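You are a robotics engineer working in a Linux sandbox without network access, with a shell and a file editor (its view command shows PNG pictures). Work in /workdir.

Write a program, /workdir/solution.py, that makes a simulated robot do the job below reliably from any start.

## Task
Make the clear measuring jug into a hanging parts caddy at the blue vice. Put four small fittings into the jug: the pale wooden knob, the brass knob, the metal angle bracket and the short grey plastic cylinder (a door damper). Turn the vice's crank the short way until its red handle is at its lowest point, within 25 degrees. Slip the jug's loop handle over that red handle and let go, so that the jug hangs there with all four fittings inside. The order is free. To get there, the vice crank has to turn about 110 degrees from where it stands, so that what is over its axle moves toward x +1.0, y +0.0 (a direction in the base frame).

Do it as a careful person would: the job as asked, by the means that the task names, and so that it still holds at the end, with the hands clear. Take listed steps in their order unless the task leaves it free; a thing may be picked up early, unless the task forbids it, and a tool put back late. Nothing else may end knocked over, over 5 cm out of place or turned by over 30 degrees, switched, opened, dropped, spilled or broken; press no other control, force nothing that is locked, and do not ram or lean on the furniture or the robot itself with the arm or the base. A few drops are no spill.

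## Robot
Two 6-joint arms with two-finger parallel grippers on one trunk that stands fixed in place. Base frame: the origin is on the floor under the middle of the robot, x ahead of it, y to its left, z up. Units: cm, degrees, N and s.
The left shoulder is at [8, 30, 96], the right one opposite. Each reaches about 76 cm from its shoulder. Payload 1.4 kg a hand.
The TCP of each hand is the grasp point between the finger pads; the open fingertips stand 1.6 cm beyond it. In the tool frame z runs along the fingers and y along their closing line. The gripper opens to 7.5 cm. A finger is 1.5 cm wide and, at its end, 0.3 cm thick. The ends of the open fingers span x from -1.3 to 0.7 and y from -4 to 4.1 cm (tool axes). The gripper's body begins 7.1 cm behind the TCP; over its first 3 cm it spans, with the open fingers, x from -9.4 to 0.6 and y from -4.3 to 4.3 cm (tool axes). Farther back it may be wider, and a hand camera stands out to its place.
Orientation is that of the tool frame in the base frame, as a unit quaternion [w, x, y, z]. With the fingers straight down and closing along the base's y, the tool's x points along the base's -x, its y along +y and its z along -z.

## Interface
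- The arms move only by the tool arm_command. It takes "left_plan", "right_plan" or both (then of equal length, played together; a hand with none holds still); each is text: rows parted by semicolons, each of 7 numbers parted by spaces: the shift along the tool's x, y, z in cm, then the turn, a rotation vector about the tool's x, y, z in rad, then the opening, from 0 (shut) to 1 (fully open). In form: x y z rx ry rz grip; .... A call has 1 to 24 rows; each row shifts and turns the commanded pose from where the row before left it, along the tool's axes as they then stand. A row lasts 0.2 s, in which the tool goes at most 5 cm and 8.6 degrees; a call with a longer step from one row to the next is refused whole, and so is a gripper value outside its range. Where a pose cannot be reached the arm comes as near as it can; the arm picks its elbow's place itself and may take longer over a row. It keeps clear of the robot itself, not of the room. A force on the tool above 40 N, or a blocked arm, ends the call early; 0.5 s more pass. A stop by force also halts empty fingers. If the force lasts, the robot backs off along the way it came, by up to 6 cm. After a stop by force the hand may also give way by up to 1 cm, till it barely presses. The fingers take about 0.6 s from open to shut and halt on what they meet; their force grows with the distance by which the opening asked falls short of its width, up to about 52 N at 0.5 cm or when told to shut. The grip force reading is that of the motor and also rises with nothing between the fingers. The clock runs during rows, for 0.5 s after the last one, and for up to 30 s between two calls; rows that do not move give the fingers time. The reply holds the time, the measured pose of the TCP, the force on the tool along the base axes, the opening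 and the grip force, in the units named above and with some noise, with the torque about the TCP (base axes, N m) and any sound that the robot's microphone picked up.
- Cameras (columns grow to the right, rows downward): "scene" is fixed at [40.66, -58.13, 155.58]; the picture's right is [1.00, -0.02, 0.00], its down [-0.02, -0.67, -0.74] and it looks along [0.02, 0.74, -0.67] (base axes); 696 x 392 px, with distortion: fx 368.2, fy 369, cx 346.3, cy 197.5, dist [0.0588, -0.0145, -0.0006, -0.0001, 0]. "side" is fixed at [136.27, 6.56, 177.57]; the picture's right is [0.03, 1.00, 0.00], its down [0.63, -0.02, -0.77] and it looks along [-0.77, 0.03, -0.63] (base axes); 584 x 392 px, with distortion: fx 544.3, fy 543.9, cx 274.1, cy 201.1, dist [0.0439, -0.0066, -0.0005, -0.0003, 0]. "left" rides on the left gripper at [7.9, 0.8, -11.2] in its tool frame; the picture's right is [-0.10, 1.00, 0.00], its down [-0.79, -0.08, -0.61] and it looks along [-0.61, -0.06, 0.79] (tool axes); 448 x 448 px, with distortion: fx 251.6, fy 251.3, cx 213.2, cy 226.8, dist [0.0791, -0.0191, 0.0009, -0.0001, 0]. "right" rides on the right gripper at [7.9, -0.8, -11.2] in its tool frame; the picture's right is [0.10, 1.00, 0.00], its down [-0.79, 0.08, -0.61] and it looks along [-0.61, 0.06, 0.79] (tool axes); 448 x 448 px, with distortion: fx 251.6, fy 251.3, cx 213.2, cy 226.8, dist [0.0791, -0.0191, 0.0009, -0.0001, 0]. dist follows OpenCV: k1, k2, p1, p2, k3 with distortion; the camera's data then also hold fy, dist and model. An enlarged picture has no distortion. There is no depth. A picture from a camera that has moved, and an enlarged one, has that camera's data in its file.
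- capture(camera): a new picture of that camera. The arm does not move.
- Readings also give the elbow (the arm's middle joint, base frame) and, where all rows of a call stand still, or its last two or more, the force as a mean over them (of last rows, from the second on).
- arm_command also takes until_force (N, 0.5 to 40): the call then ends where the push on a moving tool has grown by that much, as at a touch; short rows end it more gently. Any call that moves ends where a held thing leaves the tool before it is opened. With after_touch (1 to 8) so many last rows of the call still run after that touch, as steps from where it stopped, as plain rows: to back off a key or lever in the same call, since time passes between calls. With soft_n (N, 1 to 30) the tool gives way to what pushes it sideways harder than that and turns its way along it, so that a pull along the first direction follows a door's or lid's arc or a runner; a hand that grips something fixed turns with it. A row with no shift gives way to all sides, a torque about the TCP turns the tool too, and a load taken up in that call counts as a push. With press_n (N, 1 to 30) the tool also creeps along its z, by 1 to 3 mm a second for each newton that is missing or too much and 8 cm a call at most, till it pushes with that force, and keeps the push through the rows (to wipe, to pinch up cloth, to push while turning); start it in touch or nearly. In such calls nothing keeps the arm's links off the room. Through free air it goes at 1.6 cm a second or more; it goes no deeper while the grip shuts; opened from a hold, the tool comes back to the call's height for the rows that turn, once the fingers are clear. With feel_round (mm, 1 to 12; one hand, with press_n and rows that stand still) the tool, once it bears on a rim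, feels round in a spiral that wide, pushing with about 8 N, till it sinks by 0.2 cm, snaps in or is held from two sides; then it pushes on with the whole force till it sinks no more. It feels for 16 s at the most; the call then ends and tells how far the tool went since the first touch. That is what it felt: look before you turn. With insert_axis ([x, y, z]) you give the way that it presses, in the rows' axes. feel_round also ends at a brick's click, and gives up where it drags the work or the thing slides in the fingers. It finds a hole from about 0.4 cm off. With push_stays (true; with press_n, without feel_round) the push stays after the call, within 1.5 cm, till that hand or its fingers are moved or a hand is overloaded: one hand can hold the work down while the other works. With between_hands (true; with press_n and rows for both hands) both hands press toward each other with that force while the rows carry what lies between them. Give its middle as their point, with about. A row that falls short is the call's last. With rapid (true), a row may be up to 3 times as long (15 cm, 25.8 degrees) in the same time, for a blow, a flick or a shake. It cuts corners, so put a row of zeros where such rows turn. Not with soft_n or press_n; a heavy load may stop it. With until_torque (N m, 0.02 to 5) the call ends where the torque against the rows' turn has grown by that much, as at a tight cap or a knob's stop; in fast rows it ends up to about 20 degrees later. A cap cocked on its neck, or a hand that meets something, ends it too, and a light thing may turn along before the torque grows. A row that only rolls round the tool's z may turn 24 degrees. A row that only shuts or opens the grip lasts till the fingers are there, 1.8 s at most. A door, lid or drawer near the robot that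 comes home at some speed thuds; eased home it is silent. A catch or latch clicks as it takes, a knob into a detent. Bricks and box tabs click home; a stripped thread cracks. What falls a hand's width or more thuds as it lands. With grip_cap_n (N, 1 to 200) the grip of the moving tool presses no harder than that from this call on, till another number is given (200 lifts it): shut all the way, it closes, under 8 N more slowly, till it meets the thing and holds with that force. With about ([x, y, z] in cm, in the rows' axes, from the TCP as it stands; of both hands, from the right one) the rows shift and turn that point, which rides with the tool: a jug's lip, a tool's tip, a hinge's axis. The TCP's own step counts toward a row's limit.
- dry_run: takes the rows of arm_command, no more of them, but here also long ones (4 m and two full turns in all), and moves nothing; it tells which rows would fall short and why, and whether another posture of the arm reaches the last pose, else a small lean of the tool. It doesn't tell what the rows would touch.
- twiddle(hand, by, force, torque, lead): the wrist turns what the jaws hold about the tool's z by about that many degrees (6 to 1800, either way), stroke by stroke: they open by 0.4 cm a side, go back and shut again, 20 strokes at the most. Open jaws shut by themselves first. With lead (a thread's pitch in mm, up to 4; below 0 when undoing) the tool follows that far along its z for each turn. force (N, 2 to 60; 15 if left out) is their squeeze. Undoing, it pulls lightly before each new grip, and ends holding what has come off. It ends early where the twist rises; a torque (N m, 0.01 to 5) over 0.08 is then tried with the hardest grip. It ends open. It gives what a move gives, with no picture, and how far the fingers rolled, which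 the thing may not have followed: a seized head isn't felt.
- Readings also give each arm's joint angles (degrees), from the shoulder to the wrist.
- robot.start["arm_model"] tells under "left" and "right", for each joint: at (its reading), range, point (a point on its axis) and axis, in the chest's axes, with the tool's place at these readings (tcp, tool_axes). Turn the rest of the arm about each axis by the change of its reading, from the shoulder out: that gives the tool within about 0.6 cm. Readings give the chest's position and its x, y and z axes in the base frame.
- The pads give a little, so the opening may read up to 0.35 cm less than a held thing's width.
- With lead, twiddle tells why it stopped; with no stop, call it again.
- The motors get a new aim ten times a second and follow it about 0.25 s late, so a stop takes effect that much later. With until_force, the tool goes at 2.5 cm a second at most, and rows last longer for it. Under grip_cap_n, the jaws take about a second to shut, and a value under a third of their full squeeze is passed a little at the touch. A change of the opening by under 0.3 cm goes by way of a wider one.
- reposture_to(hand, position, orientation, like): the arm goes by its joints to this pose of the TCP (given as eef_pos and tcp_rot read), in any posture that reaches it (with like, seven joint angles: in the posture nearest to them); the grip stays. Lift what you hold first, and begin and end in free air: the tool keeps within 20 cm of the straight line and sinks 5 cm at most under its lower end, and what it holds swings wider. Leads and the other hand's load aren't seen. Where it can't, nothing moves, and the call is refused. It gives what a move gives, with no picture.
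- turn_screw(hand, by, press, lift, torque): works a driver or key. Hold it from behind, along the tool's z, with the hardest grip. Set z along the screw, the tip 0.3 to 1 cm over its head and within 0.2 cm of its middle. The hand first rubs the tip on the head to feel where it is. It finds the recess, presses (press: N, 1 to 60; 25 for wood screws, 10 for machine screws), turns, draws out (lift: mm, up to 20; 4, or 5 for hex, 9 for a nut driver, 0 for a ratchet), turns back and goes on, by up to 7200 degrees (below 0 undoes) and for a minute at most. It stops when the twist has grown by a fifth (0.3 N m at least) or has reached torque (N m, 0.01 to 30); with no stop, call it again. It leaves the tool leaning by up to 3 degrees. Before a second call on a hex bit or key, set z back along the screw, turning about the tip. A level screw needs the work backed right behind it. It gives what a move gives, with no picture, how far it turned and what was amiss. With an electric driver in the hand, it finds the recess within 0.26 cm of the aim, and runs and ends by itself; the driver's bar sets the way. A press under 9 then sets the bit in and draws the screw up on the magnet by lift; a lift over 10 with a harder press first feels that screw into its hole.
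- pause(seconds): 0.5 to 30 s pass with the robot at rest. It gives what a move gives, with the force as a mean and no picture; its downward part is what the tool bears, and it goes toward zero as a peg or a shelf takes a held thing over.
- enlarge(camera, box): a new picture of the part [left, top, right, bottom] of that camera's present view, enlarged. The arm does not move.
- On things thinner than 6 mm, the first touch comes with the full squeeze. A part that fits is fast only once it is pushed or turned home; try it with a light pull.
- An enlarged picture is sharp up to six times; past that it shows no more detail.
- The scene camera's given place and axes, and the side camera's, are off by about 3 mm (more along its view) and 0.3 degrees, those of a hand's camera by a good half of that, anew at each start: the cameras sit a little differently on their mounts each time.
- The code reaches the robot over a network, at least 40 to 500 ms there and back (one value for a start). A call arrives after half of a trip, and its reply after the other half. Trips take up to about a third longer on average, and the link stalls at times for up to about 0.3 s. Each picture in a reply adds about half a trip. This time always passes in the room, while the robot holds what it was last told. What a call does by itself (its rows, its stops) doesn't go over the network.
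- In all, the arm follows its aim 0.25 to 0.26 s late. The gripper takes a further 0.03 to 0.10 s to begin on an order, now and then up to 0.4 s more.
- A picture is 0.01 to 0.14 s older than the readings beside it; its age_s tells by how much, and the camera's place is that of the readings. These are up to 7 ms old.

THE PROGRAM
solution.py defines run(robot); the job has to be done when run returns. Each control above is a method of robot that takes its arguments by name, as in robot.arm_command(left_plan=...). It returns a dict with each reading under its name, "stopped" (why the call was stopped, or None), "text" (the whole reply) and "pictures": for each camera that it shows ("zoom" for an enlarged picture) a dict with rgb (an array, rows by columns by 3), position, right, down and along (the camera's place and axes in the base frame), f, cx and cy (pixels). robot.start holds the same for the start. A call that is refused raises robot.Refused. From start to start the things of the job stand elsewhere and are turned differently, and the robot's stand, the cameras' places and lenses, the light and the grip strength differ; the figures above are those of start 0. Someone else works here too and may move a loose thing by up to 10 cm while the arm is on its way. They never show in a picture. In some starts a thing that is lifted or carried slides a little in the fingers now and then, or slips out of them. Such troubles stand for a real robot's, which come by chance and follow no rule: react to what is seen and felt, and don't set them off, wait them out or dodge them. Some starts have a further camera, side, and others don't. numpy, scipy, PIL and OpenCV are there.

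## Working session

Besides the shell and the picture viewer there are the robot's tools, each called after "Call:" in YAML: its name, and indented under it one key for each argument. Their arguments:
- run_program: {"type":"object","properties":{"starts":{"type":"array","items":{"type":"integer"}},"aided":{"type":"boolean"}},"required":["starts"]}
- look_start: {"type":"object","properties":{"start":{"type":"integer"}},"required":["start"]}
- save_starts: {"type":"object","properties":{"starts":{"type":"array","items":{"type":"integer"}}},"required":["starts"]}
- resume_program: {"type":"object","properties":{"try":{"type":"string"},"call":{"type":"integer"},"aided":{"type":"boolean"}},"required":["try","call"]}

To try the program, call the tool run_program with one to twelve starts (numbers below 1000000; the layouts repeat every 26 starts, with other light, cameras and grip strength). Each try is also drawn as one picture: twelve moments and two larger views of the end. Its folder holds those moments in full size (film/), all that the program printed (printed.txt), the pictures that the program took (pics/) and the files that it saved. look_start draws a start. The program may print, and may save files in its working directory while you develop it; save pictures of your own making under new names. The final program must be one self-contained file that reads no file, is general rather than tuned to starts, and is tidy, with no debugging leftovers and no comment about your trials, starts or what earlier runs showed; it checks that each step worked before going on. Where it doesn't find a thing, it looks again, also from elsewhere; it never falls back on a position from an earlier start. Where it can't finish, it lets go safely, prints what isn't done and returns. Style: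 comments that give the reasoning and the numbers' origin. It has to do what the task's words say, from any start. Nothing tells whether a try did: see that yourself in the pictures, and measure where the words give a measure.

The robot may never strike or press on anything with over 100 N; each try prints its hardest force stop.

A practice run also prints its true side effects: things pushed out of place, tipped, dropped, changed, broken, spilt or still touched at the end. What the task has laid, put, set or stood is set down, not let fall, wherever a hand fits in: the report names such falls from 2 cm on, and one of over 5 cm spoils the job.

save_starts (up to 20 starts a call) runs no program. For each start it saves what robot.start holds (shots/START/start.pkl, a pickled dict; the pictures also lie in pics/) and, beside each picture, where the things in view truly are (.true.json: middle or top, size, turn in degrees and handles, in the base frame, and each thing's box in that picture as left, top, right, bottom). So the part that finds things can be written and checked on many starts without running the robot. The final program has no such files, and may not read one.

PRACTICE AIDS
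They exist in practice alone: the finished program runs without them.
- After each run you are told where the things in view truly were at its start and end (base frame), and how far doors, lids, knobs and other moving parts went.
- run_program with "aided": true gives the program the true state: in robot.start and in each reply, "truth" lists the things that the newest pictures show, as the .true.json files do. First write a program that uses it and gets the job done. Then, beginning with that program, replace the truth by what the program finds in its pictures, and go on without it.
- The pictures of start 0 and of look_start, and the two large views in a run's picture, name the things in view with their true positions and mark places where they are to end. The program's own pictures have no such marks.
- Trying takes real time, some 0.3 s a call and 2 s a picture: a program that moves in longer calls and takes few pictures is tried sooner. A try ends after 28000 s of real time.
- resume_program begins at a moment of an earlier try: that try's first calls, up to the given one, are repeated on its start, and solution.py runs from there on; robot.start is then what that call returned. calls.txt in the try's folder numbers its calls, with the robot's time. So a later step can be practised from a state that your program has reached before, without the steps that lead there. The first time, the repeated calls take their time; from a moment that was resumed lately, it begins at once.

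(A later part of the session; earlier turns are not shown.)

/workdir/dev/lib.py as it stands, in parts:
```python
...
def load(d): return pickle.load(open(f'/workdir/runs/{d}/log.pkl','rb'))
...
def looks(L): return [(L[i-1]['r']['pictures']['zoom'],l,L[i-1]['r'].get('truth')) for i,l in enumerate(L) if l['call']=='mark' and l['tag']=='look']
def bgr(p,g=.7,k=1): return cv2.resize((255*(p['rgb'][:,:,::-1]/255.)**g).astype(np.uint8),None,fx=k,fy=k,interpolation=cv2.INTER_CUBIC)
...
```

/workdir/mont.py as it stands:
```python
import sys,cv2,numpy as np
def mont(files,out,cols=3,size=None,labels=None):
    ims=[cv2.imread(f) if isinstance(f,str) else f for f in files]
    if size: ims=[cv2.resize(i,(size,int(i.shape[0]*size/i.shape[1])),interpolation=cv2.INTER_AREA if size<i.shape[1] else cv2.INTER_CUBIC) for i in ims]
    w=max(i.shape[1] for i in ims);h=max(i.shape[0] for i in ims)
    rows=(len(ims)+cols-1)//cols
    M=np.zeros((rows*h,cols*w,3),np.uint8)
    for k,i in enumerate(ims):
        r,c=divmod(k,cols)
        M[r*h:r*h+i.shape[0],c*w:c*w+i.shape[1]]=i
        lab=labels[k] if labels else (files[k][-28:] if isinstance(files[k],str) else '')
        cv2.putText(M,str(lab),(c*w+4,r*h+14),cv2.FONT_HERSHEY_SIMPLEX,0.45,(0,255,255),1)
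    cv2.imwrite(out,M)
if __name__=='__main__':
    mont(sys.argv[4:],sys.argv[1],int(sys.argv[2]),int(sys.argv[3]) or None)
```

```bash
cd /workdir; cat src/e_arm.py
```

```text
# ---------------------------------------------------------------- moving an arm

# The joints are soft (N m per radian) and stop short of their aim by their
# friction (degrees); both were read off the gap between command and reading.
STIFFNESS = np.array([80, 80, 80, 10, 10, 10])
FRICTION = np.array([0.2, 0.7, 0.4, 0.28, 0.3, 0.26])
# Spread of what the readings may be off by: the joints' zeros, the arm's place,
# and the camera's place and aim on its mount (the task gives those two).
ERROR_SPREAD = np.r_[[1.8] * 6, [1.0] * 3, [0.17] * 3, [0.2] * 3]
# What these errors leave unexplained in a single picture's camera pose.
PICTURE_SPREAD = np.diag(np.r_[[0.12] * 3, [0.2] * 3] ** 2)
TRAVEL_GAP = 3.0                        # clearance on the way between places
BRISK, GENTLE = 3.0, 0.8                # cm a row; a row lasts 0.2 s
NO_LOAD = np.zeros((0, 4))


class Stopped(Trouble):
    """A move ended early, on a force or because the load left the fingers."""


class Arm:
    """One arm with its camera. Joint angles and poses here are true ones."""

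    def __init__(self, robot, name, bench):
        self.robot, self.name = robot, name
        self.side = 1 if name == "left" else -1
        self.base = inv(bench)
        self.errors, self.spread = np.zeros(15), np.diag(ERROR_SPREAD ** 2)
        self.calibrated = False
        self.reply = robot.start
        self.command = self.reading()
        self.drag = np.zeros(6)         # how far each joint's command leads it against friction
        self.opening = FULL_OPENING
        self.load = NO_LOAD             # balls of what it holds, in the tool frame
        self.mass, self.mass_centre = 0.0, np.zeros(3)
        picture = robot.start["pictures"][name]
        self.mount = inv(self.reading()) @ camera_pose(picture)
        self.frame = picture["rgb"].shape[1::-1]

    def reading(self):
        w, *xyz = self.reply[self.name + "_tcp_rot"]
        pose = shift(*self.reply[self.name + "_eef_pos"])
        pose[:3, :3] = Rotation.from_quat([*xyz, w]).as_matrix()
        return pose

    def width(self):
        return self.reply[self.name + "_opening"]

    def joints(self):
        return backward(self.reading(), self.side) + self.errors[:6]

    def root(self):
        return self.base @ shift(*self.errors[6:9])

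    def shoulder(self):
        return spot(self.root() @ shift(6, 30 * self.side, 96))

    def tool(self, joints=None):
        return self.root() @ forward(self.joints() if joints is None else joints, self.side)[-1]

    def solve(self, tool):
        return backward(inv(self.root()) @ tool, self.side)

    def balls(self, joints, opening=None, load=None):
        """Centres and radii of balls that fill forearm, hand and load."""
        elbow, link, wrist, tool = (self.root() @ f for f in forward(joints, self.side))
        parts = np.linspace(0, 1, 6)[:, None]
        forearm = spot(elbow)[..., None, :] * (1 - parts) + spot(link)[..., None, :] * parts
        own = np.r_[hand_balls(self.opening if opening is None else opening),
                    self.load if load is None else load]
        # The wrist's motor stands out ahead of it by 10 cm.
        motor = carry(link, np.array([[3, 0, -3], [5.5, 0, -7], [8, 0, -7]]))
        centres = [forearm, motor, spot(wrist)[..., None, :], carry(tool, own[:, :3])]
        return np.concatenate(centres, -2), np.r_[[4.5] * 6, [4.0] * 4, own[:, 3]]

    def gap(self, joints, obstacles, opening=None, load=None):
        """Clearance from the obstacles, and of the camera from its own forearm."""
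        centres, radii = self.balls(joints, opening, load)
        camera = spot(self.tool(joints) @ self.mount)[..., None, :]
        return np.minimum(clearance(centres, radii, obstacles),
                          length(centres[..., :6, :] - camera).min(-1) - 6.5)

    def assess(self, tools, obstacles, opening=None, load=None):
        """Joint leeway and clearance for tool poses (n x stages x 4 x 4), the worst stage's."""
        joints = self.solve(tools)
        free = leeway(joints).min(-1)
        gap = np.full(len(tools), -FAR)
        reached = np.nonzero(free > 3)[0]
        for first in range(0, len(reached), 300):
            some = reached[first:first + 300]
            gap[some] = self.gap(joints[some], obstacles, opening, load).min(-1)
        return free, gap

    def as_obstacles(self):
        """This arm as the other one has to see it."""
        centres, radii = self.balls(self.joints())
        shells = centres[:, None] + radii[:, None, None] * COMPASS
        shoulder = self.shoulder() + 6 * COMPASS
        groups = [np.r_[shells[0], shoulder], shells[:6], shells[5:]]
        return [Solid(group.reshape(-1, 3).round(1)) for group in groups]

    def send(self, commands, **options):
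        """Command poses, as read, in calls of 24 rows at the most."""
        for first in range(0, len(commands), 24):
            rows, last = [], self.command
            for pose in commands[first:first + 24]:
                step = amount(inv(last) @ pose)
                row = [*step[:3], *np.radians(step[3:]), self.opening / FULL_OPENING]
                rows.append(" ".join(f"{value:.5f}" for value in row))
                last = pose
            self.reply = self.robot.arm_command(**{self.name + "_plan": ";".join(rows)}, **options)
            self.command = last
            if self.reply["stopped"]:
                self.command, self.drag = self.reading(), np.zeros(6)
                raise Stopped(f"the {self.name} arm stopped: {self.reply['stopped']}")

    def sag(self, joints):
        """Degrees by which each kg of load pulls the joints from their command."""
        probes = joints[..., None, :] + np.r_[np.zeros((1, 6)), 0.1 * np.eye(6)]
        height = spot(self.tool(probes) @ shift(*self.mass_centre))[..., Z] / 100
        torque = -9.81 * (height[..., 1:] - height[..., :1]) / math.radians(0.1)
        return np.degrees(torque / STIFFNESS)

    def strain(self):
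        """Degrees by which the joints stand short of their command."""
        return backward(self.command, self.side) - backward(self.reading(), self.side)

    def weigh(self):
        """The mass that the hand bears, from how far the joints sag after a move."""
        sag, trust = self.sag(self.joints()), 1 / FRICTION ** 2
        return float(-(trust * sag * (self.strain() - self.drag)).sum() / (trust * sag ** 2).sum())

    def follow(self, path, speed, **options):
        """Run through joint angles that begin where the arm is, easing in and out."""
        knots = np.arange(len(path))
        fine = np.stack([np.interp(np.linspace(0, knots[-1], 200), knots, q)
                         for q in np.transpose(path)], 1)
        # Each joint's command leads it against friction, on the side that it last moved to.
        drags = [self.drag]
        for step in np.diff(fine, axis=0):
            drags.append((drags[-1] + 1.5 * step).clip(-FRICTION, FRICTION))
        aims = fine - self.errors[:6] + drags - self.mass * self.sag(fine)
        # Fade the standing command out, so that the move starts without a jump.
        aims += (backward(self.command, self.side) - aims[0]) * np.linspace(1, 0, len(fine))[:, None]
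        poses = forward(aims, self.side)[-1]
        steps = inv(poses[:-1]) @ poses[1:]
        turns = np.degrees(Rotation.from_matrix(steps[:, :3, :3]).magnitude())
        rows = np.maximum(length(spot(steps)) / speed, turns / min(7.5, 3 * speed))
        rows = np.r_[0, np.cumsum(rows + 1e-9)]
        count = math.ceil(rows[-1]) + 2
        pace = np.cumsum(np.minimum(np.arange(1, count + 1), np.arange(count, 0, -1)).clip(0, 3))
        marks = np.interp(pace / pace[-1] * rows[-1], rows, np.arange(len(poses)))
        whole = marks.astype(int).clip(0, len(poses) - 2)
        self.drag = drags[-1]
        self.send([between(poses[i], poses[i + 1], m - i) for i, m in zip(whole, marks)], **options)

    def slide(self, goal, speed=GENTLE, **options):
        """Move the tool on a straight line."""
        start = self.tool()
        path = self.solve(np.array([between(start, goal, p) for p in np.linspace(0, 1, 12)]))
        if leeway(path[1:]).min() < -2:
            raise Trouble(f"the {self.name} arm cannot reach there")
        self.follow(path, speed, **options)

    def settle(self, goal, tolerance=0.15):
        """Lead the command on until the soft joints have brought the tool to the goal."""
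        for _ in range(4):
            miss = amount(inv(self.tool()) @ goal)
            if length(miss[:3]) < tolerance and length(miss[3:]) < 1:
                break
            joints = self.joints()
            short = (self.solve(goal) - joints).clip(-3, 3)
            # A joint that has to turn back must first be led across its friction.
            held = np.sign(short) * (self.strain() + self.mass * self.sag(joints))
            slack = (0.8 * FRICTION - held).clip(0, 1.6 * FRICTION) * (np.abs(short) / 0.1).clip(0, 1)
            self.drag = (self.drag + np.sign(short) * slack).clip(-FRICTION, FRICTION)
            standing = backward(self.command, self.side)
            self.send([forward(standing + part * (short + np.sign(short) * slack), self.side)[-1]
                       for part in (0.4, 0.8, 1)])

    def grip(self, opening, **options):
        self.opening = opening
        self.send([self.command] * 3, **options)

    def route(self, goal, obstacles, allowed=None):
        """Joint-space corners of a free way to goal (joint angles): a lazy road map."""
        ends = np.array([self.joints(), goal])
        end_spots, end_gaps = spot(self.tool(ends)), self.gap(ends, obstacles)

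        def free(joints):
            # Close to the ends the way may be as tight as the ends are themselves.
            tools = self.tool(joints)
            need = (end_gaps - 0.3 + 0.25 * cdist(spot(tools), end_spots)).min(1)
            fine = self.gap(joints, obstacles) >= need.clip(None, TRAVEL_GAP)
            return fine & allowed(tools) if allowed else fine

        def leg_free(a, b):
            return free(np.linspace(a, b, int(np.abs(b - a).max() / 1.5) + 3)).all()

        if leg_free(*ends):
            return ends
        for count in (300, 1200):
            parts, scatter = RANDOM.uniform(0, 1, (2, count, 1))
            nodes = ends[0] + parts.round(1) * (ends[1] - ends[0])
            nodes += scatter * RANDOM.normal(0, [20, 30, 30, 25, 15, 15], (count, 6))
            nodes = nodes[leeway(nodes) > 4]
            nodes = np.r_[ends, nodes[free(nodes)]]
            cost = cdist(nodes, nodes, "seuclidean", V=np.array([1, 1, 1, 3, 3, 6.0]))
            cost = 10 + cost + cost ** 2 / 150
            checked = set()
            for _ in range(count):
                before = dijkstra(cost, indices=0, return_predecessors=True)[1]
                way = [1]
                while way[0] > 0:
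                    way.insert(0, before[way[0]])
                if way[0] < 0:
                    break
                for leg in zip(way, way[1:]):
                    if leg not in checked and not leg_free(*nodes[list(leg)]):
                        cost[leg] = cost[leg[::-1]] = np.inf
                        break
                    checked.add(leg)
                else:
                    return nodes[way]
        raise Trouble(f"the {self.name} arm has no free way")

    def travel(self, goal, obstacles, speed=BRISK, allowed=None):
        corners = self.route(self.solve(goal), obstacles, allowed)
        for corner in corners[1:]:
            self.follow([self.joints(), corner], speed)

    def camera(self, read, errors):
        """True camera pose for a camera pose as read."""
        joints = backward(read @ inv(self.mount), self.side) + errors[:6]
        tool = self.base @ shift(*errors[6:9]) @ forward(joints, self.side)[-1]
        return tool @ self.mount @ motion(errors[9:])

    def look(self):
        """A picture from this hand; the vice in it, if any, refines the calibration."""
        self.send([self.command])       # lets the arm come to rest, and renews the readings
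        picture = self.robot.enlarge(camera=self.name, box=[0, 0, *self.frame])["pictures"]["zoom"]
        read = camera_pose(picture)
        view = View(picture, self.camera(read, self.errors))
        tool = view.camera @ inv(self.mount)
        view.free[view.cover([carry(tool, part) for part in hand_parts(self.width())], 5)] = 0
        self.calibrate(view, read)
        return view

    def calibrate(self, view, read):
        """Kalman update of the reading errors from where the vice shows in a view."""
        guess = view.camera
        slope = derivative(lambda e: amount(inv(guess) @ self.camera(read, e)), self.errors)
        spread = slope @ self.spread @ slope.T + PICTURE_SPREAD
        points, ways = vice_edges(view.eye)
        if view.sees(points).sum() < 60:
            return

        def place(x):
            # To shift the camera by x is to shift the vice the other way.
            return guess @ inv(motion(x)) @ inv(guess)

        x, information, quality = align([view], vice_edges, place, spread, (8, 6, 4, 3, 3))
        if quality < 0.75:
            # It may be farther off: try aims within 8 degrees and fit from the best few.
            steps = np.arange(-8, 8.1, 1)
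            aims = np.stack(grid([0], [0], [0], steps, steps, steps[2:-2:2]), 1)
            poses = guess @ turn(Z, -aims[:, 5]) @ turn(Y, -aims[:, 4]) @ turn(X, -aims[:, 3])
            strength, shown = view.support(carry(poses @ inv(guess), points[::2]),
                                           view.normals(points[::2], ways[::2]), 3)
            fits = [align([view], vice_edges, place, spread, (14, 10, 8, 6, 4, 3, 3), start)
                    for start in aims[np.argsort(((0.45 - strength) * shown).sum(1))[:12:3]]]
            x, information, quality = max(fits + [(x, information, quality)], key=lambda f: f[2])
        self.quality = quality
        if quality < 0.6 or x @ inv(spread) @ x > 40:
            return
        view.camera = guess @ motion(x)
        view.calibrated = self.calibrated = True
        # The fit has weighed picture against prediction; this passes it on to the errors.
        gain = self.spread @ slope.T @ inv(spread)
        self.errors = self.errors + gain @ x
        self.spread = self.spread - gain @ (spread - inv(inv(spread) + information)) @ gain.T

    def viewpoint(self, targets, obstacles, screens, distance, steep=45, unlike=()):
        """A tool pose from which the camera sees the most of targets (points).

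        Steep is the least elevation; unlike holds earlier eyes to keep away from.
        """
        middle, count = targets.mean(0), 12000
        elevation = RANDOM.uniform(steep, min(steep + 40, 89), count)
        cameras = (shift(*middle) @ turn(Z, RANDOM.uniform(0, 360, count)) @ turn(Y, 90 + elevation)
                   @ shift(z=-distance * RANDOM.uniform(0.85, 1.25, count))
                   @ turn(Z, RANDOM.uniform(0, 360, count))
                   # The fingers fill the picture's lower half, so aim with the upper one.
                   @ turn(X, -RANDOM.uniform(10, 26, count)) @ turn(Y, RANDOM.uniform(-15, 15, count)))
        tools = cameras @ inv(self.mount)
        usable = np.nonzero(leeway(self.solve(tools)) > 8)[0][:500]
        usable = usable[self.gap(self.solve(tools[usable]), obstacles) > TRAVEL_GAP]
        if not len(usable):
            raise Trouble(f"the {self.name} hand has nowhere to look from")
        cameras, tools = cameras[usable], tools[usable]
        local = carry(inv(cameras), targets)
        across, down = np.moveaxis(local[..., :2] / local[..., 2:].clip(1), -1, 0)
        # The picture spans 0.8 either way; the fingertips stand at -0.14.
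        shown = (np.abs(across) < 0.76) & (down > -0.8) & (down < -0.14 + 0.5 * (across ** 2))
        shown &= ~hidden(targets, spot(cameras)[:, None], screens)
        merit = 4 * shown.mean(1) - length(self.solve(tools) - self.joints()) / 300
        for eye in unlike:
            apart = length(unit(spot(cameras) - middle) - unit(eye - middle))
            merit += 2 * apart.clip(None, 0.5)
        return tools[merit.argmax()]
```

```bash
cd /workdir; cat src/f_job.py src/g_steps.py
```

```text
# ---------------------------------------------------------------- planning

TORSO = [box(-14, 14, -40, 40, 78, 91), box(-10, 5, -7, 7, 0, 170)]      # in the base frame
HOVER = 5.5                             # height over a grip from which the hand looks again
RIM_OPENING = 3.6                       # leaves 1.6 cm of play on either side of the jug's wall
# The peg's centre in the jug's frame: midway between wall and handle while it
# slides in, and in the handle's corner once the jug hangs.
PEG_SLOT, PEG_SEAT = np.array([7.35, 0, 10.3]), np.array([7.95, 0, 11.75])
HANG_Y = -5.0                           # where along the peg the handle is to rest
HANG_TILT = 50.0                        # at this the filled jug's weight is under the peg


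def rim_grips():
    """Tool poses in the jug's frame that pinch its wall, clear of handle and spout."""
    around, flip, tilt = grid(np.r_[45:151:15, -150:-44:15], (90, -90), range(0, 71, 10))
    # As deep as the gripper's rails allow, which come down on the rim as the hand tilts.
    height = JUG_HEIGHT - np.interp(tilt, (50, 70), (1.7, 0.5))
    flare = math.degrees(math.atan2(JUG_RIM - JUG_FOOT, JUG_HEIGHT))
    # The triangle of finger that overlaps the wall is to touch it with its middle.
    ahead = np.interp(tilt, (0, 50, 70), (-1.2, 0.5, 1.0))
    return (turn(Z, around) @ shift(jug_radius(height) - 0.15, 0, height) @ turn(Y, flare)
            @ turn(Z, flip) @ shift(ahead) @ turn(Y, -tilt) @ DOWN)


def comfort(free, gap, enough):
    """0 for poses with ample joint leeway and clearance, down to -inf for unusable ones."""
    merit = np.minimum(free, 15) / 15 + np.minimum(gap, 2.5 * enough) / (2.5 * enough) - 2
    return np.where((free > 4) & (gap > enough), merit, -np.inf)


class Workplace:
    """What is known to stand where, and the plans that follow from it."""

    def __init__(self, robot, bench):
        self.robot, self.bench = robot, bench
        self.arms = [Arm(robot, name, bench) for name in ("left", "right")]
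        self.fixed = VICE + BOLTS + ROOM + [BENCH_TOP] + [
            Solid(carry(inv(bench), part)) for part in TORSO]
        self.crank = CRANK_START
        self.jug = None                 # its pose, once found
        self.fittings = {}              # those found on the bench, by name

    def other(self, arm):
        return self.arms[1 - self.arms.index(arm)]

    def obstacles(self, arm, crank=True, jug=True, but=None):
        found = self.fixed + self.other(arm).as_obstacles()
        if crank:
            found += crank_solids(self.crank)
        if jug and self.jug is not None:
            found += jug_obstacles(self.jug)
        elif jug:
            # Until the jug is found it may stand anywhere beyond the vice.
            found.append(Solid(box(BENCH_FRONT - 2, BENCH_BACK, 25, BENCH_WALL, 0, JUG_HEIGHT)))
        return found + [solid for name, fitting in self.fittings.items() if name != but
                        for solid in fitting.solids]

    def crank_stroke(self, arm):
        """Merit and tool poses of the best stroke that pushes the peg round to the bottom.

        The shut fingers' straight edge pushes; the hand tips down as the peg
        sinks, so that the edge keeps facing roughly along the peg's path.
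        """
        angles = np.linspace(self.crank, 180, 9)
        first, last, skew, y = grid(range(40, 91, 10), range(25, 66, 10), range(-50, 51, 10), (-7, -6))
        tilt = np.linspace(first, last, len(angles), axis=1)
        tools = (shift(*np.moveaxis(peg_spot(angles, y[:, None]), -1, 0)) @ turn(Y, -tilt) @ DOWN
                 @ turn(X, skew[:, None]) @ shift(-FINGER_EDGE - PEG_RADIUS, 0, 0.6))
        merit = comfort(*arm.assess(tools[:, :1] @ shift(-2, 0, -2), self.obstacles(arm), 0), 0.7)
        rest = self.obstacles(arm, crank=False)
        for k, angle in enumerate(angles):
            stage = arm.assess(tools[:, k:k + 1], rest + crank_solids(angle)[:-1], 0)
            merit = np.minimum(merit, comfort(*stage, 0.7))
        merit -= np.abs(180 - angles - tilt).max(1) / 40 + np.abs(skew) / 100
        return merit.max(), tools[merit.argmax()]

    def fitting_grip(self, arm, fitting):
        """The best pinch on a fitting: merit, tool pose, opening to come with, width to hold."""
        # The fingertips may go nearer to the bench than to anything else.
        obstacles = [o for o in self.obstacles(arm, but=fitting.name) if o is not BENCH_TOP]
        obstacles.append(Solid(BENCH_TOP.points - [0, 0, 0.8]))
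        best = (-np.inf, None, None, None)
        for x, y, height, closing, width, most_lean in fitting.rest.grips:
            closing, flip, tilt, lean = grid(closing, (90, -90), range(-20, 46, 5),
                                             np.linspace(-most_lean, most_lean, 5))
            aims = turn(Z, closing + flip) @ turn(X, lean) @ turn(Y, -tilt) @ DOWN
            pad = spot(aims @ shift(-0.2, 0, FINGERTIP - 0.7))
            tips = np.concatenate([finger_points(FINGER_RIM[3:5], width, s) for s in (1, -1)])
            lowest = carry(aims, tips)[..., Z].min(1)
            tools = fitting.pose @ shift(x - pad[:, X], y - pad[:, Y], height - lowest) @ aims
            stages = shift(z=np.array([0, 3, HOVER])) @ tools[:, None]
            for play in (2.0, 1.3):
                merit = comfort(*arm.assess(stages, obstacles, width + play, NO_LOAD), 0.45)
                # A thin plate in the fingers does not show in the opening, so it ranks lower.
                merit -= np.abs(lean) / 25 + np.abs(tilt - 15) / 60 + (2 - play) + 0.4 * (width < 1)
                if merit.max() > best[0]:
                    best = merit.max(), tools[merit.argmax()], width + play, width
        return best

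    def way_in(self, arm, opening, load):
        """Tool poses over the jug and as deep in it as the hand goes, or None if out of reach."""
        count = 20000
        x, y = RANDOM.normal(0, 1.8, (2, count))
        z, tilt, swing, roll, slope = RANDOM.uniform(
            (9, 0, -35, -100, 0), (15, 75, 35, 100, 0.7), (count, 5)).T
        middle = spot(self.jug)
        outward = turn(Z, heading(middle - arm.shoulder()) + swing)
        deep = shift(middle[X] + x, middle[Y] + y, z) @ outward @ turn(Y, -tilt) @ DOWN @ turn(Z, roll)
        out = (outward @ turn(Y, -slope * tilt))[:, :3, Z]
        out *= ((JUG_HEIGHT + HOVER - z) / out[:, Z])[:, None]
        steps = out[:, None] * np.linspace(1, 0, 6)[:, None]
        stages = shift(*np.moveaxis(steps, -1, 0)) @ deep[:, None]
        inside = length(carry(inv(self.jug) @ deep, load[:, :3])[..., :2]).max(1) < JUG_FOOT - 0.8
        usable = np.nonzero(inside & (leeway(arm.solve(stages[:, ::5])).min(1) > 5))[0]
        usable = usable[np.argsort(z[usable])]
        obstacles = self.obstacles(arm)
        for first in range(0, len(usable), 500):
            some = usable[first:first + 500]
            some = some[arm.assess(stages[some, -1:], obstacles, opening, load)[1] > 0.9]
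            merit = comfort(*arm.assess(stages[some], obstacles, opening, load), 0.9) - z[some] / 2
            if np.isfinite(merit).any():
                return stages[some[merit.argmax()], ::5]
        return None

    def hanging_poses(self, tilt, yaw):
        """Jug poses (... x 3): beside the peg's tip, slid on, and seated."""
        pegs = peg_spot(self.crank, np.array([PEG_TIP - 3.5, HANG_Y, HANG_Y]))
        return (shift(*pegs.T) @ turn(Z, yaw[..., None]) @ turn(Y, -tilt[..., None])
                @ shift(*-np.array([PEG_SLOT, PEG_SLOT, PEG_SEAT]).T))

    def ways_to_hang(self, arm, grips):
        """For each grip the merit and the jug poses of the best way to hang the jug with it."""
        tilt, yaw = grid(np.arange(HANG_TILT - 25, HANG_TILT + 1, 5), (-8, 0, 8))
        poses = self.hanging_poses(tilt, yaw)
        # A fourth stage is the open hand drawn out along the jug's axis.
        tools = np.concatenate([poses, poses[:, -1:] @ shift(z=5)], 1) @ grips[:, None, None]
        free, gap = arm.assess(tools.reshape(-1, 4, 4, 4), self.obstacles(arm, jug=False),
                               RIM_OPENING, NO_LOAD)
        merit = comfort(free, gap, 1.0).reshape(len(grips), -1)
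        merit -= (HANG_TILT - tilt) / 20 + np.abs(yaw) / 25
        return merit.max(1), poses[merit.argmax(1)]

    def pinch_merits(self, arm, jugs, grips):
        """Merits (jug poses x grips) of taking or leaving the standing jug."""
        tools = shift(z=np.array([0, HOVER])) @ (jugs[:, None] @ grips)[:, :, None]
        free, gap = arm.assess(tools.reshape(-1, 2, 4, 4), self.obstacles(arm, jug=False),
                               RIM_OPENING, NO_LOAD)
        # A hand tilted by over 50 degrees has less of the wall between its fingers.
        return comfort(free, gap, 1.2).reshape(len(jugs), -1) - (130 - slant(grips)).clip(0) / 25

    def jug_places(self):
        """Random poses in which the jug would stand free on the bench."""
        x, y, yaw = RANDOM.uniform((BENCH_FRONT + 6.5, 30, 0), (8, 58, 360), (2000, 3)).T
        places, balls = stand(x, y, yaw), jug_balls()
        others = VICE + ROOM[1:] + [s for fitting in self.fittings.values() for s in fitting.solids]
        return places[clearance(carry(places, balls[:, :3]), balls[:, 3], others) > 1.5][:500]

    def plan_jug(self, hang=True):
        """What to do next with the jug: arm, grip, and a place to stand it or None to hang it.

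        Where the handle points the wrong way for any grip that could also hang
        the jug, it is first stood elsewhere. Each such move counts against a plan.
        """
        grips = rim_grips()
        hanging = np.array([self.ways_to_hang(arm, grips)[0] for arm in self.arms])
        take = np.array([self.pinch_merits(arm, self.jug[None], grips)[0] for arm in self.arms])
        direct = take + hanging if hang else np.full(take.shape, -np.inf)
        total, places = direct, self.jug_places()
        if direct.max() < -1.2 and len(places):
            leave = np.array([self.pinch_merits(arm, places, grips) for arm in self.arms])
            reach = np.min([length(spot(places) - arm.shoulder()) for arm in self.arms], axis=0)
            onward = hanging
            for _ in range(3):
                worth = (leave + onward[:, None]).max((0, 2)) - 1.0 - (reach - 45).clip(0) / 15
                by_place = leave + worth[:, None]
                onward = np.maximum(hanging, by_place.max(1))
            total = np.maximum(direct, take + by_place.max(1))
        if not np.isfinite(total.max()):
            raise Trouble("no hand can take the jug")
        a, g = np.unravel_index(total.argmax(), total.shape)
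        place = None if total[a, g] == direct[a, g] else places[by_place[a, :, g].argmax()]
        return self.arms[a], grips[g], place


# ---------------------------------------------------------------- the job

JUG_MASS, FITTINGS_MASS = 0.13, 0.15    # kg, as the joints' sag shows them
VICE_MARKS = np.concatenate([s.points[s.points[:, Z] > s.high[Z] - 0.1][:4] for s in VICE[:4]])


def patch(x0, x1, y0, y1, heights=(1.0,)):
    return np.stack(grid(np.linspace(x0, x1, 4), np.linspace(y0, y1, 5), heights), 1)


def apart(a, b):
    """Distance and angle between two poses."""
    step = amount(inv(a) @ b)
    return length(step[:3]), length(step[3:])


class Job(Workplace):
    def __init__(self, robot, bench):
        super().__init__(robot, bench)
        self.filled = set()
        self.hung = False

    # ------------------------------------------------------------ getting about

    def travel(self, arm, goal, speed=BRISK):
        """Go to a pose, over rather than past the jug, since someone may shift that."""
        ends = spot(np.array([arm.tool(), goal]))

        def high(tools):
            tcp = spot(tools)
            floor = (ends[:, Z] - 1.5 + cdist(tcp[:, :2], ends[:, :2])).min(1)
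            near = length(tcp[:, :2] - spot(self.jug)[:2]) < 18
            return ~near | (tcp[:, Z] > floor.clip(None, JUG_HEIGHT + 3))

        arm.travel(goal, self.obstacles(arm), speed, None if self.jug is None else high)

    def park(self, arm):
        """Draw a hand back to its own side, out of the other's way."""
        goal = (inv(self.bench) @ shift(6, 30 * arm.side, 105) @ turn(Z, 30 * arm.side)
                @ shift(28) @ turn(Y, -25) @ DOWN)
        if apart(arm.tool(), goal)[0] > 4:
            self.travel(arm, goal)

    def view_of(self, arm, targets, distance, steep=45, unlike=()):
        self.travel(arm, arm.viewpoint(targets, self.obstacles(arm), VICE, distance, steep, unlike))
        return arm.look()

    def fixed_views(self, middle, radius):
        """Enlarged views of a place from the cameras that stand in the room."""
        views = []
        for name in ("scene", "side"):
            if name in self.robot.start["pictures"]:
                picture = self.robot.start["pictures"][name]
                camera = inv(self.bench) @ camera_pose(picture)
                picture = enlarged(self.robot, name, middle, radius, View(picture, camera))
                views.append(View(picture, camera))
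        return views

    # ------------------------------------------------------------ the crank

    def measure_crank(self, arm):
        targets = np.r_[np.repeat(peg_points(self.crank), 3, 0), VICE_MARKS]
        eyes = []
        for _ in range(3):
            view = self.view_of(arm, targets, 28, 20, eyes)
            angle = crank_angle(view)
            if angle is not None and view.calibrated:
                self.crank = angle
                return
            eyes.append(view.eye)
        raise Trouble("the crank's red handle is not to be seen")

    def turn_crank(self):
        arm = max(self.arms, key=lambda arm: self.crank_stroke(arm)[0])
        self.park(self.other(arm))
        self.measure_crank(arm)
        for _ in range(3):
            if self.crank > 170:
                break
            merit, stroke = self.crank_stroke(arm)
            if merit == -np.inf:
                raise Trouble("no hand can reach the crank")
            arm.grip(0)
            self.travel(arm, stroke[0] @ shift(-2, 0, -2))
            arm.slide(stroke[0] @ shift(-0.8))
            arm.follow(np.r_[[arm.joints()], arm.solve(stroke)], GENTLE)
            arm.settle(stroke[-1], 0.4)
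            arm.slide(stroke[-1] @ shift(-1.5, 0, -3.5))
            self.crank = 180
            self.measure_crank(arm)
        if abs(self.crank - 180) > 20:
            raise Trouble("the crank did not come to its lowest point")

    # ------------------------------------------------------------ finding things

    def survey(self, arm):
        """Look over the bench until the jug and the fittings not yet in it are found."""
        wanted = [name for name in RESTS if name not in self.filled]
        zones = [(np.r_[patch(-15, -9, 8, 32), VICE_MARKS[::2]], 30),
                 (np.r_[patch(-12, 8, 27, 54, (0, JUG_HEIGHT)), VICE_MARKS[::2]], 42),
                 (patch(-15, 12, 24, 44), 32)]
        views = []
        for targets, distance in zones * 3:
            views.append(self.view_of(arm, targets, distance, 40, [view.eye for view in views[-3:]]))
            if len(views) > 1:
                jug = locate_jug(views[-4:])
                self.jug = self.jug if jug is None else jug
                self.fittings = locate_fittings(views[-4:], wanted, self.jug)
                if jug is not None and len(self.fittings) == len(wanted):
                    return
        if self.jug is None:
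            raise Trouble("the jug is not to be seen")

    def jug_in_place(self, arm):
        """Look whether the jug stands as believed, and correct the belief."""
        believed, seen = self.jug, locate_jug([arm.look()], self.jug)
        if seen is None:
            self.jug = None
            self.survey(arm)
            return False
        self.jug = seen
        return apart(believed, seen)[0] < 1.0 and apart(believed, seen)[1] < 12

    # ------------------------------------------------------------ filling

    def fetch(self, arm, name):
        """Pick a fitting up; returns the width held, or None if it is not in the hand."""
        believed = self.fittings[name]
        _, tool, opening, width = self.fitting_grip(arm, believed)
        arm.opening = opening
        self.travel(arm, shift(z=HOVER) @ tool)
        fitting = relocate_fitting(arm.look(), believed)
        if fitting is None:
            self.survey(arm)
            return None
        self.fittings[name] = fitting
        if apart(believed.pose, fitting.pose)[0] > 0.6 or apart(believed.pose, fitting.pose)[1] > 8:
            return None
        tool = fitting.pose @ inv(believed.pose) @ tool
        for height in (2.0, 0):
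            arm.slide(shift(z=height) @ tool)
            arm.settle(shift(z=height) @ tool)
        arm.grip(0)
        middle = carry(inv(arm.tool()), fitting.points)
        arm.load = np.c_[middle[ConvexHull(middle).vertices][::3], np.zeros(len(ConvexHull(middle).vertices[::3]))]
        arm.slide(shift(z=HOVER) @ tool, 1.2)
        del self.fittings[name]
        self.robot.mark('fetched', name=name, width=width)
        arm.look()
        print(name, 'width', width, 'reads', arm.width(), 'mass %.3f' % arm.weigh())
        if arm.width() < width - 0.7:
            arm.load = NO_LOAD
            self.survey(arm)
            return None
        return width

    def put_in(self, arm, name, width):
        opening = width + 1.0
        for _ in range(4):
            way, believed = self.way_in(arm, opening, arm.load), self.jug
            if way is None:
                raise Trouble("the jug is out of reach")
            self.travel(arm, way[0], 2.0)
            if self.jug_in_place(arm):
                break
        above, deep = shift(*(spot(self.jug) - spot(believed))) @ way
        arm.settle(above, 0.3)
        arm.slide(between(above, deep, 0.7))
        arm.settle(between(above, deep, 0.7), 0.3)
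        arm.slide(deep)
        print(name, 'in at', spot(arm.tool()), arm.width())
        held = arm.width() > width - 0.7
        arm.grip(opening)
        arm.load = NO_LOAD
        arm.slide(above, 1.2)
        self.robot.mark('dropped', name=name)
        arm.look()
        if held:
            self.filled.add(name)
        else:
            self.survey(arm)

    def fill(self):
        arm = min(self.arms, key=lambda arm: length(arm.shoulder() - [0, 40, 0]))
        self.park(self.other(arm))
        self.survey(arm)
        for _ in range(24):
            if not self.fittings:
                break
            way = self.way_in(arm, 2.5, np.array([[0, 0, 2.2, 1.7]]))
            if way is None or spot(way[1])[Z] > JUG_HEIGHT - 0.7:
                self.move_jug(hang=False)
                continue
            merits = {name: self.fitting_grip(arm, f)[0] for name, f in self.fittings.items()}
            name = max(merits, key=merits.get)
            if merits[name] == -np.inf:
                raise Trouble("no grip fits " + " or ".join(merits))
            width = self.fetch(arm, name)
            if width is not None:
                self.put_in(arm, name, width)

    # ------------------------------------------------------------ the jug

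    def move_jug(self, hang=True):
        arm, grip, place = self.plan_jug(hang)
        print('jug plan', arm.name, heading(spot(grip)), 180 - slant(grip), None if place is None else spot(place))
        self.park(self.other(arm))
        if not arm.calibrated:
            self.view_of(arm, VICE_MARKS, 30)
        arm.opening = RIM_OPENING
        self.travel(arm, shift(z=HOVER) @ self.jug @ grip)
        if not self.jug_in_place(arm):
            return
        tool = self.jug @ grip
        for height in (3.5, 0):
            arm.slide(shift(z=height) @ tool)
            arm.settle(shift(z=height) @ tool, 0.2)
        arm.grip(0)
        self.robot.mark('pinched', grip=grip)
        arm.look()
        balls = jug_balls()
        arm.load = np.c_[carry(inv(grip), balls[:, :3]), balls[:, 3]]
        arm.mass_centre = spot(inv(grip) @ shift(z=5))
        arm.mass = JUG_MASS + FITTINGS_MASS * len(self.filled) / len(RESTS)
        arm.slide(shift(z=2.5) @ tool)
        print('lifted', arm.width(), 'mass %.3f' % arm.weigh(), amount(inv(arm.tool()) @ shift(z=2.5) @ tool))
        arm.look()
        if place is None:
            self.hang(arm, grip)
        else:
            self.stand_jug(arm, grip, place)

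    def carry_jug(self, arm, grip, pose):
        most = max(slant(pose), slant(arm.tool() @ inv(grip))) + 10
        arm.travel(pose @ grip, self.obstacles(arm, jug=False), 2.0,
                   lambda tools: slant(tools @ inv(grip)) < most)
        print('carried', arm.width(), 'mass %.3f' % arm.weigh(), amount(inv(arm.tool()) @ pose @ grip))

    def let_go(self, arm, jug, grip):
        arm.grip(1.2)
        arm.grip(RIM_OPENING)
        arm.load, self.jug = NO_LOAD, jug
        arm.slide(jug @ shift(z=HOVER) @ grip)

    def stand_jug(self, arm, grip, place):
        self.carry_jug(arm, grip, shift(z=2.5) @ place)
        arm.settle(shift(z=2.5) @ place @ grip, 0.3)
        arm.slide(shift(z=0.5) @ place @ grip)
        arm.mass = 0
        arm.slide(shift(z=-0.3) @ place @ grip, 0.4)
        print('stood', 'mass %.3f' % arm.weigh(), amount(inv(arm.tool()) @ place @ grip))
        self.let_go(arm, place, grip)
        self.jug_in_place(arm)

    def hang(self, arm, grip):
        entry, on, seat = self.ways_to_hang(arm, grip[None])[1][0]
        print('tilt', slant(entry))
        self.carry_jug(arm, grip, entry)
        arm.mass = arm.weigh()
        arm.settle(entry @ grip, 0.3)
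        watcher = self.other(arm)
        self.jug = entry
        targets = np.r_[carry(entry, jug_balls()[::3, :3]), carry(entry, chain(HANDLE, 1)), VICE_MARKS[::2]]
        eyes = []
        for k in range(2):
            self.robot.mark('watch')
            view = self.view_of(watcher, targets, 32, 10, eyes)
            eyes.append(view.eye)
        self.robot.mark('own')
        views = [view, arm.look()] + self.fixed_views(spot(entry @ shift(3, 0, 8)), 14)
        seen = held_jug(views, arm.tool() @ inv(grip))
        print('in hand off by', amount(inv(arm.tool() @ inv(grip)) @ seen))
        grip = inv(seen) @ arm.tool()
        for pose in (entry, between(entry, on, 0.3), between(entry, on, 0.65), on):
            arm.slide(pose @ grip, 0.6)
            print(' slide miss', amount(inv(pose) @ arm.tool() @ inv(grip)), 'mass %.3f' % arm.weigh())
            arm.settle(pose @ grip, 0.2)
        watcher.look()
        arm.slide(seat @ grip, 0.4)
        print(' seat miss', amount(inv(seat) @ arm.tool() @ inv(grip)), 'mass %.3f' % arm.weigh())
        arm.mass = 0
        arm.slide(shift(z=-0.5) @ seat @ grip, 0.3)
        print(' rest miss', amount(inv(seat) @ arm.tool() @ inv(grip)), 'mass %.3f' % arm.weigh())
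        watcher.look()
        self.let_go(arm, arm.tool() @ inv(grip), grip)
        self.robot.pause(seconds=2)
        self.robot.mark('hung')
        watcher.look()
        arm.look()
        self.hung = True

    def work(self):
        self.turn_crank()
        self.fill()
        for _ in range(8):
            if not self.hung:
                self.move_jug()
        for arm in self.arms:
            self.park(arm)
```

```bash
cd /workdir; cat src/z_log.py dev/aid.py dev/lib.py dev/ed.py; ls runs; ls shots | head -50; cat shots/0/pics/000_scene.true.json | head -150
```

```text
import pickle,time
np.set_printoptions(precision=2,suppress=True,linewidth=170)
class Logged:
    def __init__(s,robot):
        s._r=robot;s.start=robot.start;s.Refused=robot.Refused;s.log=[];s.truth={};s.knobs=[];s.note(robot.start)
        s.log.append(dict(call='start',kw={},r=robot.start))
    def note(s,r):
        seen={}
        for t in r.get('truth') or []:
            seen.setdefault(t['name'],[]).append(t)
        s.truth.update(seen)
        k=seen.get('door knob',[])
        if len(k)==2: s.knobs=k
        elif len(k)==1 and s.knobs: s.knobs[int(np.argmin([length(np.array(o['centre'])-k[0]['centre']) for o in s.knobs]))]=k[0]
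    def __getattr__(s,name):
        def call(**kw):
            r=getattr(s._r,name)(**kw);s.log.append(dict(call=name,kw=kw,r=r));s.note(r);return r
        return call
    def mark(s,tag,**kw): s.log.append(dict(call='mark',tag=tag,**kw))
    def save(s): pickle.dump(s.log,open('log.pkl','wb'))
def true_bench(robot):
    c=robot.truth['vice crank'][0];return shift(*c['pivot'][:2],86)@turn(Z,heading(np.array(c['axis']))-90)
def true_jug(robot):
    j=robot.truth['measuring jug'][0];return inv(true_bench(robot))@shift(*j['centre'][:2],86)@turn(Z,j['yaw'])@shift(-1.5)
def snap(job,tag,P,r=14):
    for cam in('scene','side'):
        if cam in job.robot.start['pictures']:
            p=job.robot.start['pictures'][cam];w=View(p,camera_pose(p))
            job.robot.mark(tag+' '+cam);enlarged(job.robot,cam,carry(job.bench,np.array([P],float))[0],r,w)
def state(arm,tag,goal=None):
    r=arm.reply;n=arm.name
    print(tag,'t',r['t'],'tcp',spot(arm.tool()),'miss',amount(inv(arm.tool())@goal) if goal is not None else '','F',r[n+'_contact_force'],'open',r[n+'_opening'],'gf',r[n+'_grasp_force'])
_look=Arm.look
def look(self):
    self.quality=-1;before=self.tool();v=_look(self)
    self.robot.mark('look',arm=self.name,camera=v.camera,errors=self.errors.copy(),quality=self.quality,width=self.width(),tool=self.tool())
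    if VERBOSE: print(' look',self.name,'q %.2f'%self.quality,'change',amount(inv(before)@self.tool()))
    return v
Arm.look=look
VERBOSE=True
def true_fits(robot):
    out={};kn=['wooden knob','brass knob'];B=inv(true_bench(robot))
    for n,ts in (('knob',robot.knobs),('damper',robot.truth.get('door damper',[])),('bracket',robot.truth.get('angle bracket',[]))):
        for t in ts:
            name=kn.pop(0) if n=='knob' else n
            out[name]=Fitting(name,RESTS[name][0],B@shift(*t['centre'][:2],86)@turn(Z,t['yaw']))
            if t['tilt']>10 and name not in JOB.filled: print('TILTED',t)
    return out
def true_jug6(robot):
    j=robot.truth['measuring jug'][0];c=np.array(j['centre']);h=np.array(j['handles'][0])-c
    R=turn(Z,heading(h))@turn(Y,-(math.degrees(math.asin(h[2]/length(h)))-5.3))
    return inv(true_bench(robot))@shift(*c)@R@shift(-1.5,0,-7.25)
def locate_jug(views,near=None):
    R.mark('locate_jug',n=len(views),near=near,true=true_jug(R));J=true_jug(R)
    return J if near is None or apart(J,near)[0]<2 else None
def locate_fittings(views,wanted,jug):
    R.mark('locate_fittings',n=len(views),wanted=wanted);return {n:f for n,f in true_fits(R).items() if n in wanted}
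def relocate_fitting(view,f):
    g=true_fits(R)[f.name];R.mark('relocate',name=f.name,pose=f.pose,true=g.pose)
    return g if apart(g.pose,f.pose)[0]<2 else None
def held_jug(views,guess):
    R.mark('held_jug',guess=guess,true=true_jug6(R),cams=[v.camera for v in views]);return true_jug6(R)
def run(robot):
    global R,JOB,VERBOSE
    VERBOSE=False
    R=robot=Logged(robot);t0=time.time()
    try:
        bench=find_vice(robot,'scene');print('bench err',amount(inv(true_bench(robot))@bench));robot.mark('bench',bench=bench)
        JOB=Job(robot,bench);JOB.work()
    except Trouble as e: print('TROUBLE',e)
    finally:
        robot.save();print('qual',' '.join('%d'%(100*l['quality']) for l in robot.log if l['call']=='mark' and l['tag']=='look'),'real s',round(time.time()-t0))
import glob,pickle,json,sys,time,os
sys.path.insert(0,'/workdir')
exec(''.join(open(f).read() for f in sorted(glob.glob('/workdir/src/[a-y]*.py'))))
from mont import mont
np.set_printoptions(precision=2,suppress=True,linewidth=170)
def truths(s):
    T={}
    for c in ['scene','side','left','right']:
        try: th=json.load(open(f'/workdir/shots/{s}/pics/000_{c}.true.json'))['things']
        except Exception: continue
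        for t in th: T[(t['name'],tuple(t['centre']))]=t
    return list(T.values())
def named(th,n): return [t for t in th if t['name']==n]
def true_bench(th):
    c=named(th,'vice crank')[0];return shift(*c['pivot'][:2],86)@turn(Z,heading(np.array(c['axis']))-90)
def true_jug(th):
    j=named(th,'measuring jug')[0];return shift(*j['centre'][:2],86)@turn(Z,j['yaw'])@shift(-1.5)
class Mock:
    def __init__(s,k): s.start=pickle.load(open(f'/workdir/shots/{k}/start.pkl','rb'))
def load(d): return pickle.load(open(f'/workdir/runs/{d}/log.pkl','rb'))
def tagged(L,tag): return [L[i+1]['r']['pictures']['zoom'] for i,l in enumerate(L) if l['call']=='mark' and l['tag']==tag]
def looks(L): return [(L[i-1]['r']['pictures']['zoom'],l,L[i-1]['r'].get('truth')) for i,l in enumerate(L) if l['call']=='mark' and l['tag']=='look']
def bgr(p,g=.7,k=1): return cv2.resize((255*(p['rgb'][:,:,::-1]/255.)**g).astype(np.uint8),None,fx=k,fy=k,interpolation=cv2.INTER_CUBIC)
def dots(im,view,P,col=(0,255,0),k=1):
    for x,y in (view.pixels(P)+.5)*k-.5:
        if abs(x)<5000 and abs(y)<5000: cv2.circle(im,(int(round(x)),int(round(y))),1 if k>1.5 else 0,col,-1)
    return im
def undist(p):
    K=np.array([[p['f'],0,p['cx']],[0,p['fy'],p['cy']],[0,0,1]]);N=K.copy();N[1,1]=p['f']
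    return dict(p,rgb=cv2.undistort(p['rgb'],K,p['dist'],None,N))
def true_fittings(th,B,names=None):
    out={};kn=['wooden knob','brass knob']
    for t in th:
        n={'door damper':'damper','angle bracket':'bracket'}.get(t['name']) or (kn.pop(0) if t['name']=='door knob' else None)
        if n: out[n]=Fitting(n,RESTS[n][0],inv(B)@shift(*t['centre'][:2],86)@turn(Z,t['yaw']))
    return out
def desc(g): return f"phi {heading(spot(g)):.0f} tilt {180-slant(g):.0f}"
def sub(f,a,b,n=1):
    f='/workdir/'+f;s=open(f).read();assert s.count(a)>=1,(f,a);open(f,'w').write(s.replace(a,b) if n==0 else s.replace(a,b,n))
def cut(f,a,b,new):
    f='/workdir/'+f;s=open(f).read();i=s.index(a);j=s.index(b,i) if b else len(s);open(f,'w').write(s[:i]+new+s[j:])
003_start17
004_start17
005_start9
006_start10
006_start16
006_start4
006_start7
007_start14
008_start20
008_start4
009_start0
009_start6
0
1
10
11
12
13
14
15
16
17
18
19
2
20
21
22
23
24
25
26
27
28
29
3
30
31
32
33
34
35
36
37
38
39
4
5
6
7
8
9
{"time_s": 0.0, "things": [{"name": "door knob", "centre": [43.5, 0.8, 87.3], "size": [3.4, 3.4, 2.6], "yaw": -16.0, "tilt": 0, "foot_top_z": [86.0, 88.6], "box": [346, 236, 360, 250]}, {"name": "measuring jug", "centre": [55.4, 37.0, 93.2], "size": [17.3, 12.0, 14.5], "yaw": -50.0, "tilt": 0, "foot_top_z": [86.0, 100.5], "handles": [[60.6, 30.8, 94.0]], "box": [366, 105, 413, 165]}, {"name": "angle bracket", "centre": [45.1, 9.2, 88.0], "size": [4.0, 3.0, 4.0], "yaw": -166.0, "tilt": 0, "foot_top_z": [86.0, 90.0], "box": [349, 205, 368, 226]}, {"name": "door damper", "centre": [43.9, 14.6, 86.7], "size": [6.2, 1.6, 1.4], "yaw": -180.0, "tilt": 0, "foot_top_z": [86.0, 87.4], "box": [342, 202, 365, 208]}, {"name": "door knob", "centre": [42.7, 18.6, 87.3], "size": [3.4, 3.4, 2.6], "yaw":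 93.0, "tilt": 0, "foot_top_z": [86.0, 88.6], "box": [342, 188, 354, 201]}, {"name": "vice crank", "centre": [57.4, -10.1, 91.7], "handles": [[61.6, -12.7, 93.3]], "moves": "turns", "axis": [0.0, 1.0, 0.0], "pivot": [56.0, -7.2, 91.2], "now": 70.0, "shut_open": [-900.0, 1350.0], "box": [385, 253, 453, 286]}, {"name": "vice jaw", "centre": [56.0, -1.1, 95.4], "moves": "slides", "axis": [0.0, 1.0, 0.0], "now": 0.16, "shut_open": [-2.0, 3.0], "box": [381, 204, 439, 255]}]}
```

```bash
cd /workdir; cat mont.py; cat > /tmp/a.py <<'E'
exec(open('/workdir/dev/lib.py').read())
for d in ['007_start14','008_start20','008_start4','009_start0','009_start6']:
    L=load(d);s=''
    for l in L:
        if l['call']=='mark': s+=' '+(l['tag'] if l['tag']!='look' else l['arm'][0].upper()+'%d'%(100*l['quality']))
    print(d,s)
L=load('009_start0');K=looks(L)
print(K[0][0]['rgb'].shape,K[0][0]['f'],K[0][0].keys())
mont([bgr(K[i][0],.8,1) for i in (2,3,4,5)],2,'v/a.png') if False else None
E
python3 /tmp/a.py
```

```text
import sys,cv2,numpy as np
def mont(files,out,cols=3,size=None,labels=None):
    ims=[cv2.imread(f) if isinstance(f,str) else f for f in files]
    if size: ims=[cv2.resize(i,(size,int(i.shape[0]*size/i.shape[1])),interpolation=cv2.INTER_AREA if size<i.shape[1] else cv2.INTER_CUBIC) for i in ims]
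    w=max(i.shape[1] for i in ims);h=max(i.shape[0] for i in ims)
    rows=(len(ims)+cols-1)//cols
    M=np.zeros((rows*h,cols*w,3),np.uint8)
    for k,i in enumerate(ims):
        r,c=divmod(k,cols)
        M[r*h:r*h+i.shape[0],c*w:c*w+i.shape[1]]=i
        lab=labels[k] if labels else (files[k][-28:] if isinstance(files[k],str) else '')
        cv2.putText(M,str(lab),(c*w+4,r*h+14),cv2.FONT_HERSHEY_SIMPLEX,0.45,(0,255,255),1)
    cv2.imwrite(out,M)
if __name__=='__main__':
    mont(sys.argv[4:],sys.argv[1],int(sys.argv[2]),int(sys.argv[3]) or None)
007_start14  bench R74 R41 R80 L74 L82 L88 L83 L83 L86 lifted scene lifted side L-100 entry scene entry side plan L-100 on scene on side L-100 seat scene seat side L-100 free scene free side L57 end scene end side
008_start20  bench R79 R43 R86 L75 L28 L-100 L-100 L-100 L-100 lifted scene lifted side L-100 entry scene entry side plan L23 on scene on side L18 seat scene seat side L16 free scene free side L25 end scene end side
008_start4  bench
009_start0  bench R77 R74 L84 L92 locate_jug locate_fittings L82 relocate fetched L80 L85 locate_jug dropped L85 L78 relocate fetched L77 L-100 locate_jug dropped L-100 L78 relocate fetched L75 L-100 locate_jug dropped L-100 L74 relocate L84 L79 locate_jug locate_fittings L78 relocate fetched L74 L-100 locate_jug dropped L-100 L85 locate_jug pinched L83 L79 watch R80 watch R66 own L-100 held_jug R60 R70 hung R68 L77
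009_start6  bench L85 L76 L85 L86 locate_jug locate_fittings L-100 locate_jug pinched L-100 L-100 L-100 locate_jug L80 relocate fetched L76 L-100 locate_jug dropped L-100 L78 relocate fetched L70 L-100 locate_jug dropped L-100 L77 relocate fetched L74 L73 locate_jug dropped L75
(448, 448, 3) 263.2 dict_keys(['position', 'right', 'down', 'along', 'f', 'cx', 'cy', 'age_s', 'rgb'])
```

```bash
cd /workdir; cat > /tmp/a.py <<'E'
exec(open('/workdir/dev/lib.py').read())
K=looks(load('009_start0'));K2=looks(load('009_start6'))
mont([bgr(p[0],.8,1.5) for p in (K[2],K[3],K2[2],K2[3])],'v/a.png',2,labels='abcd')
E
python3 /tmp/a.py
```

```text
(no output)
```

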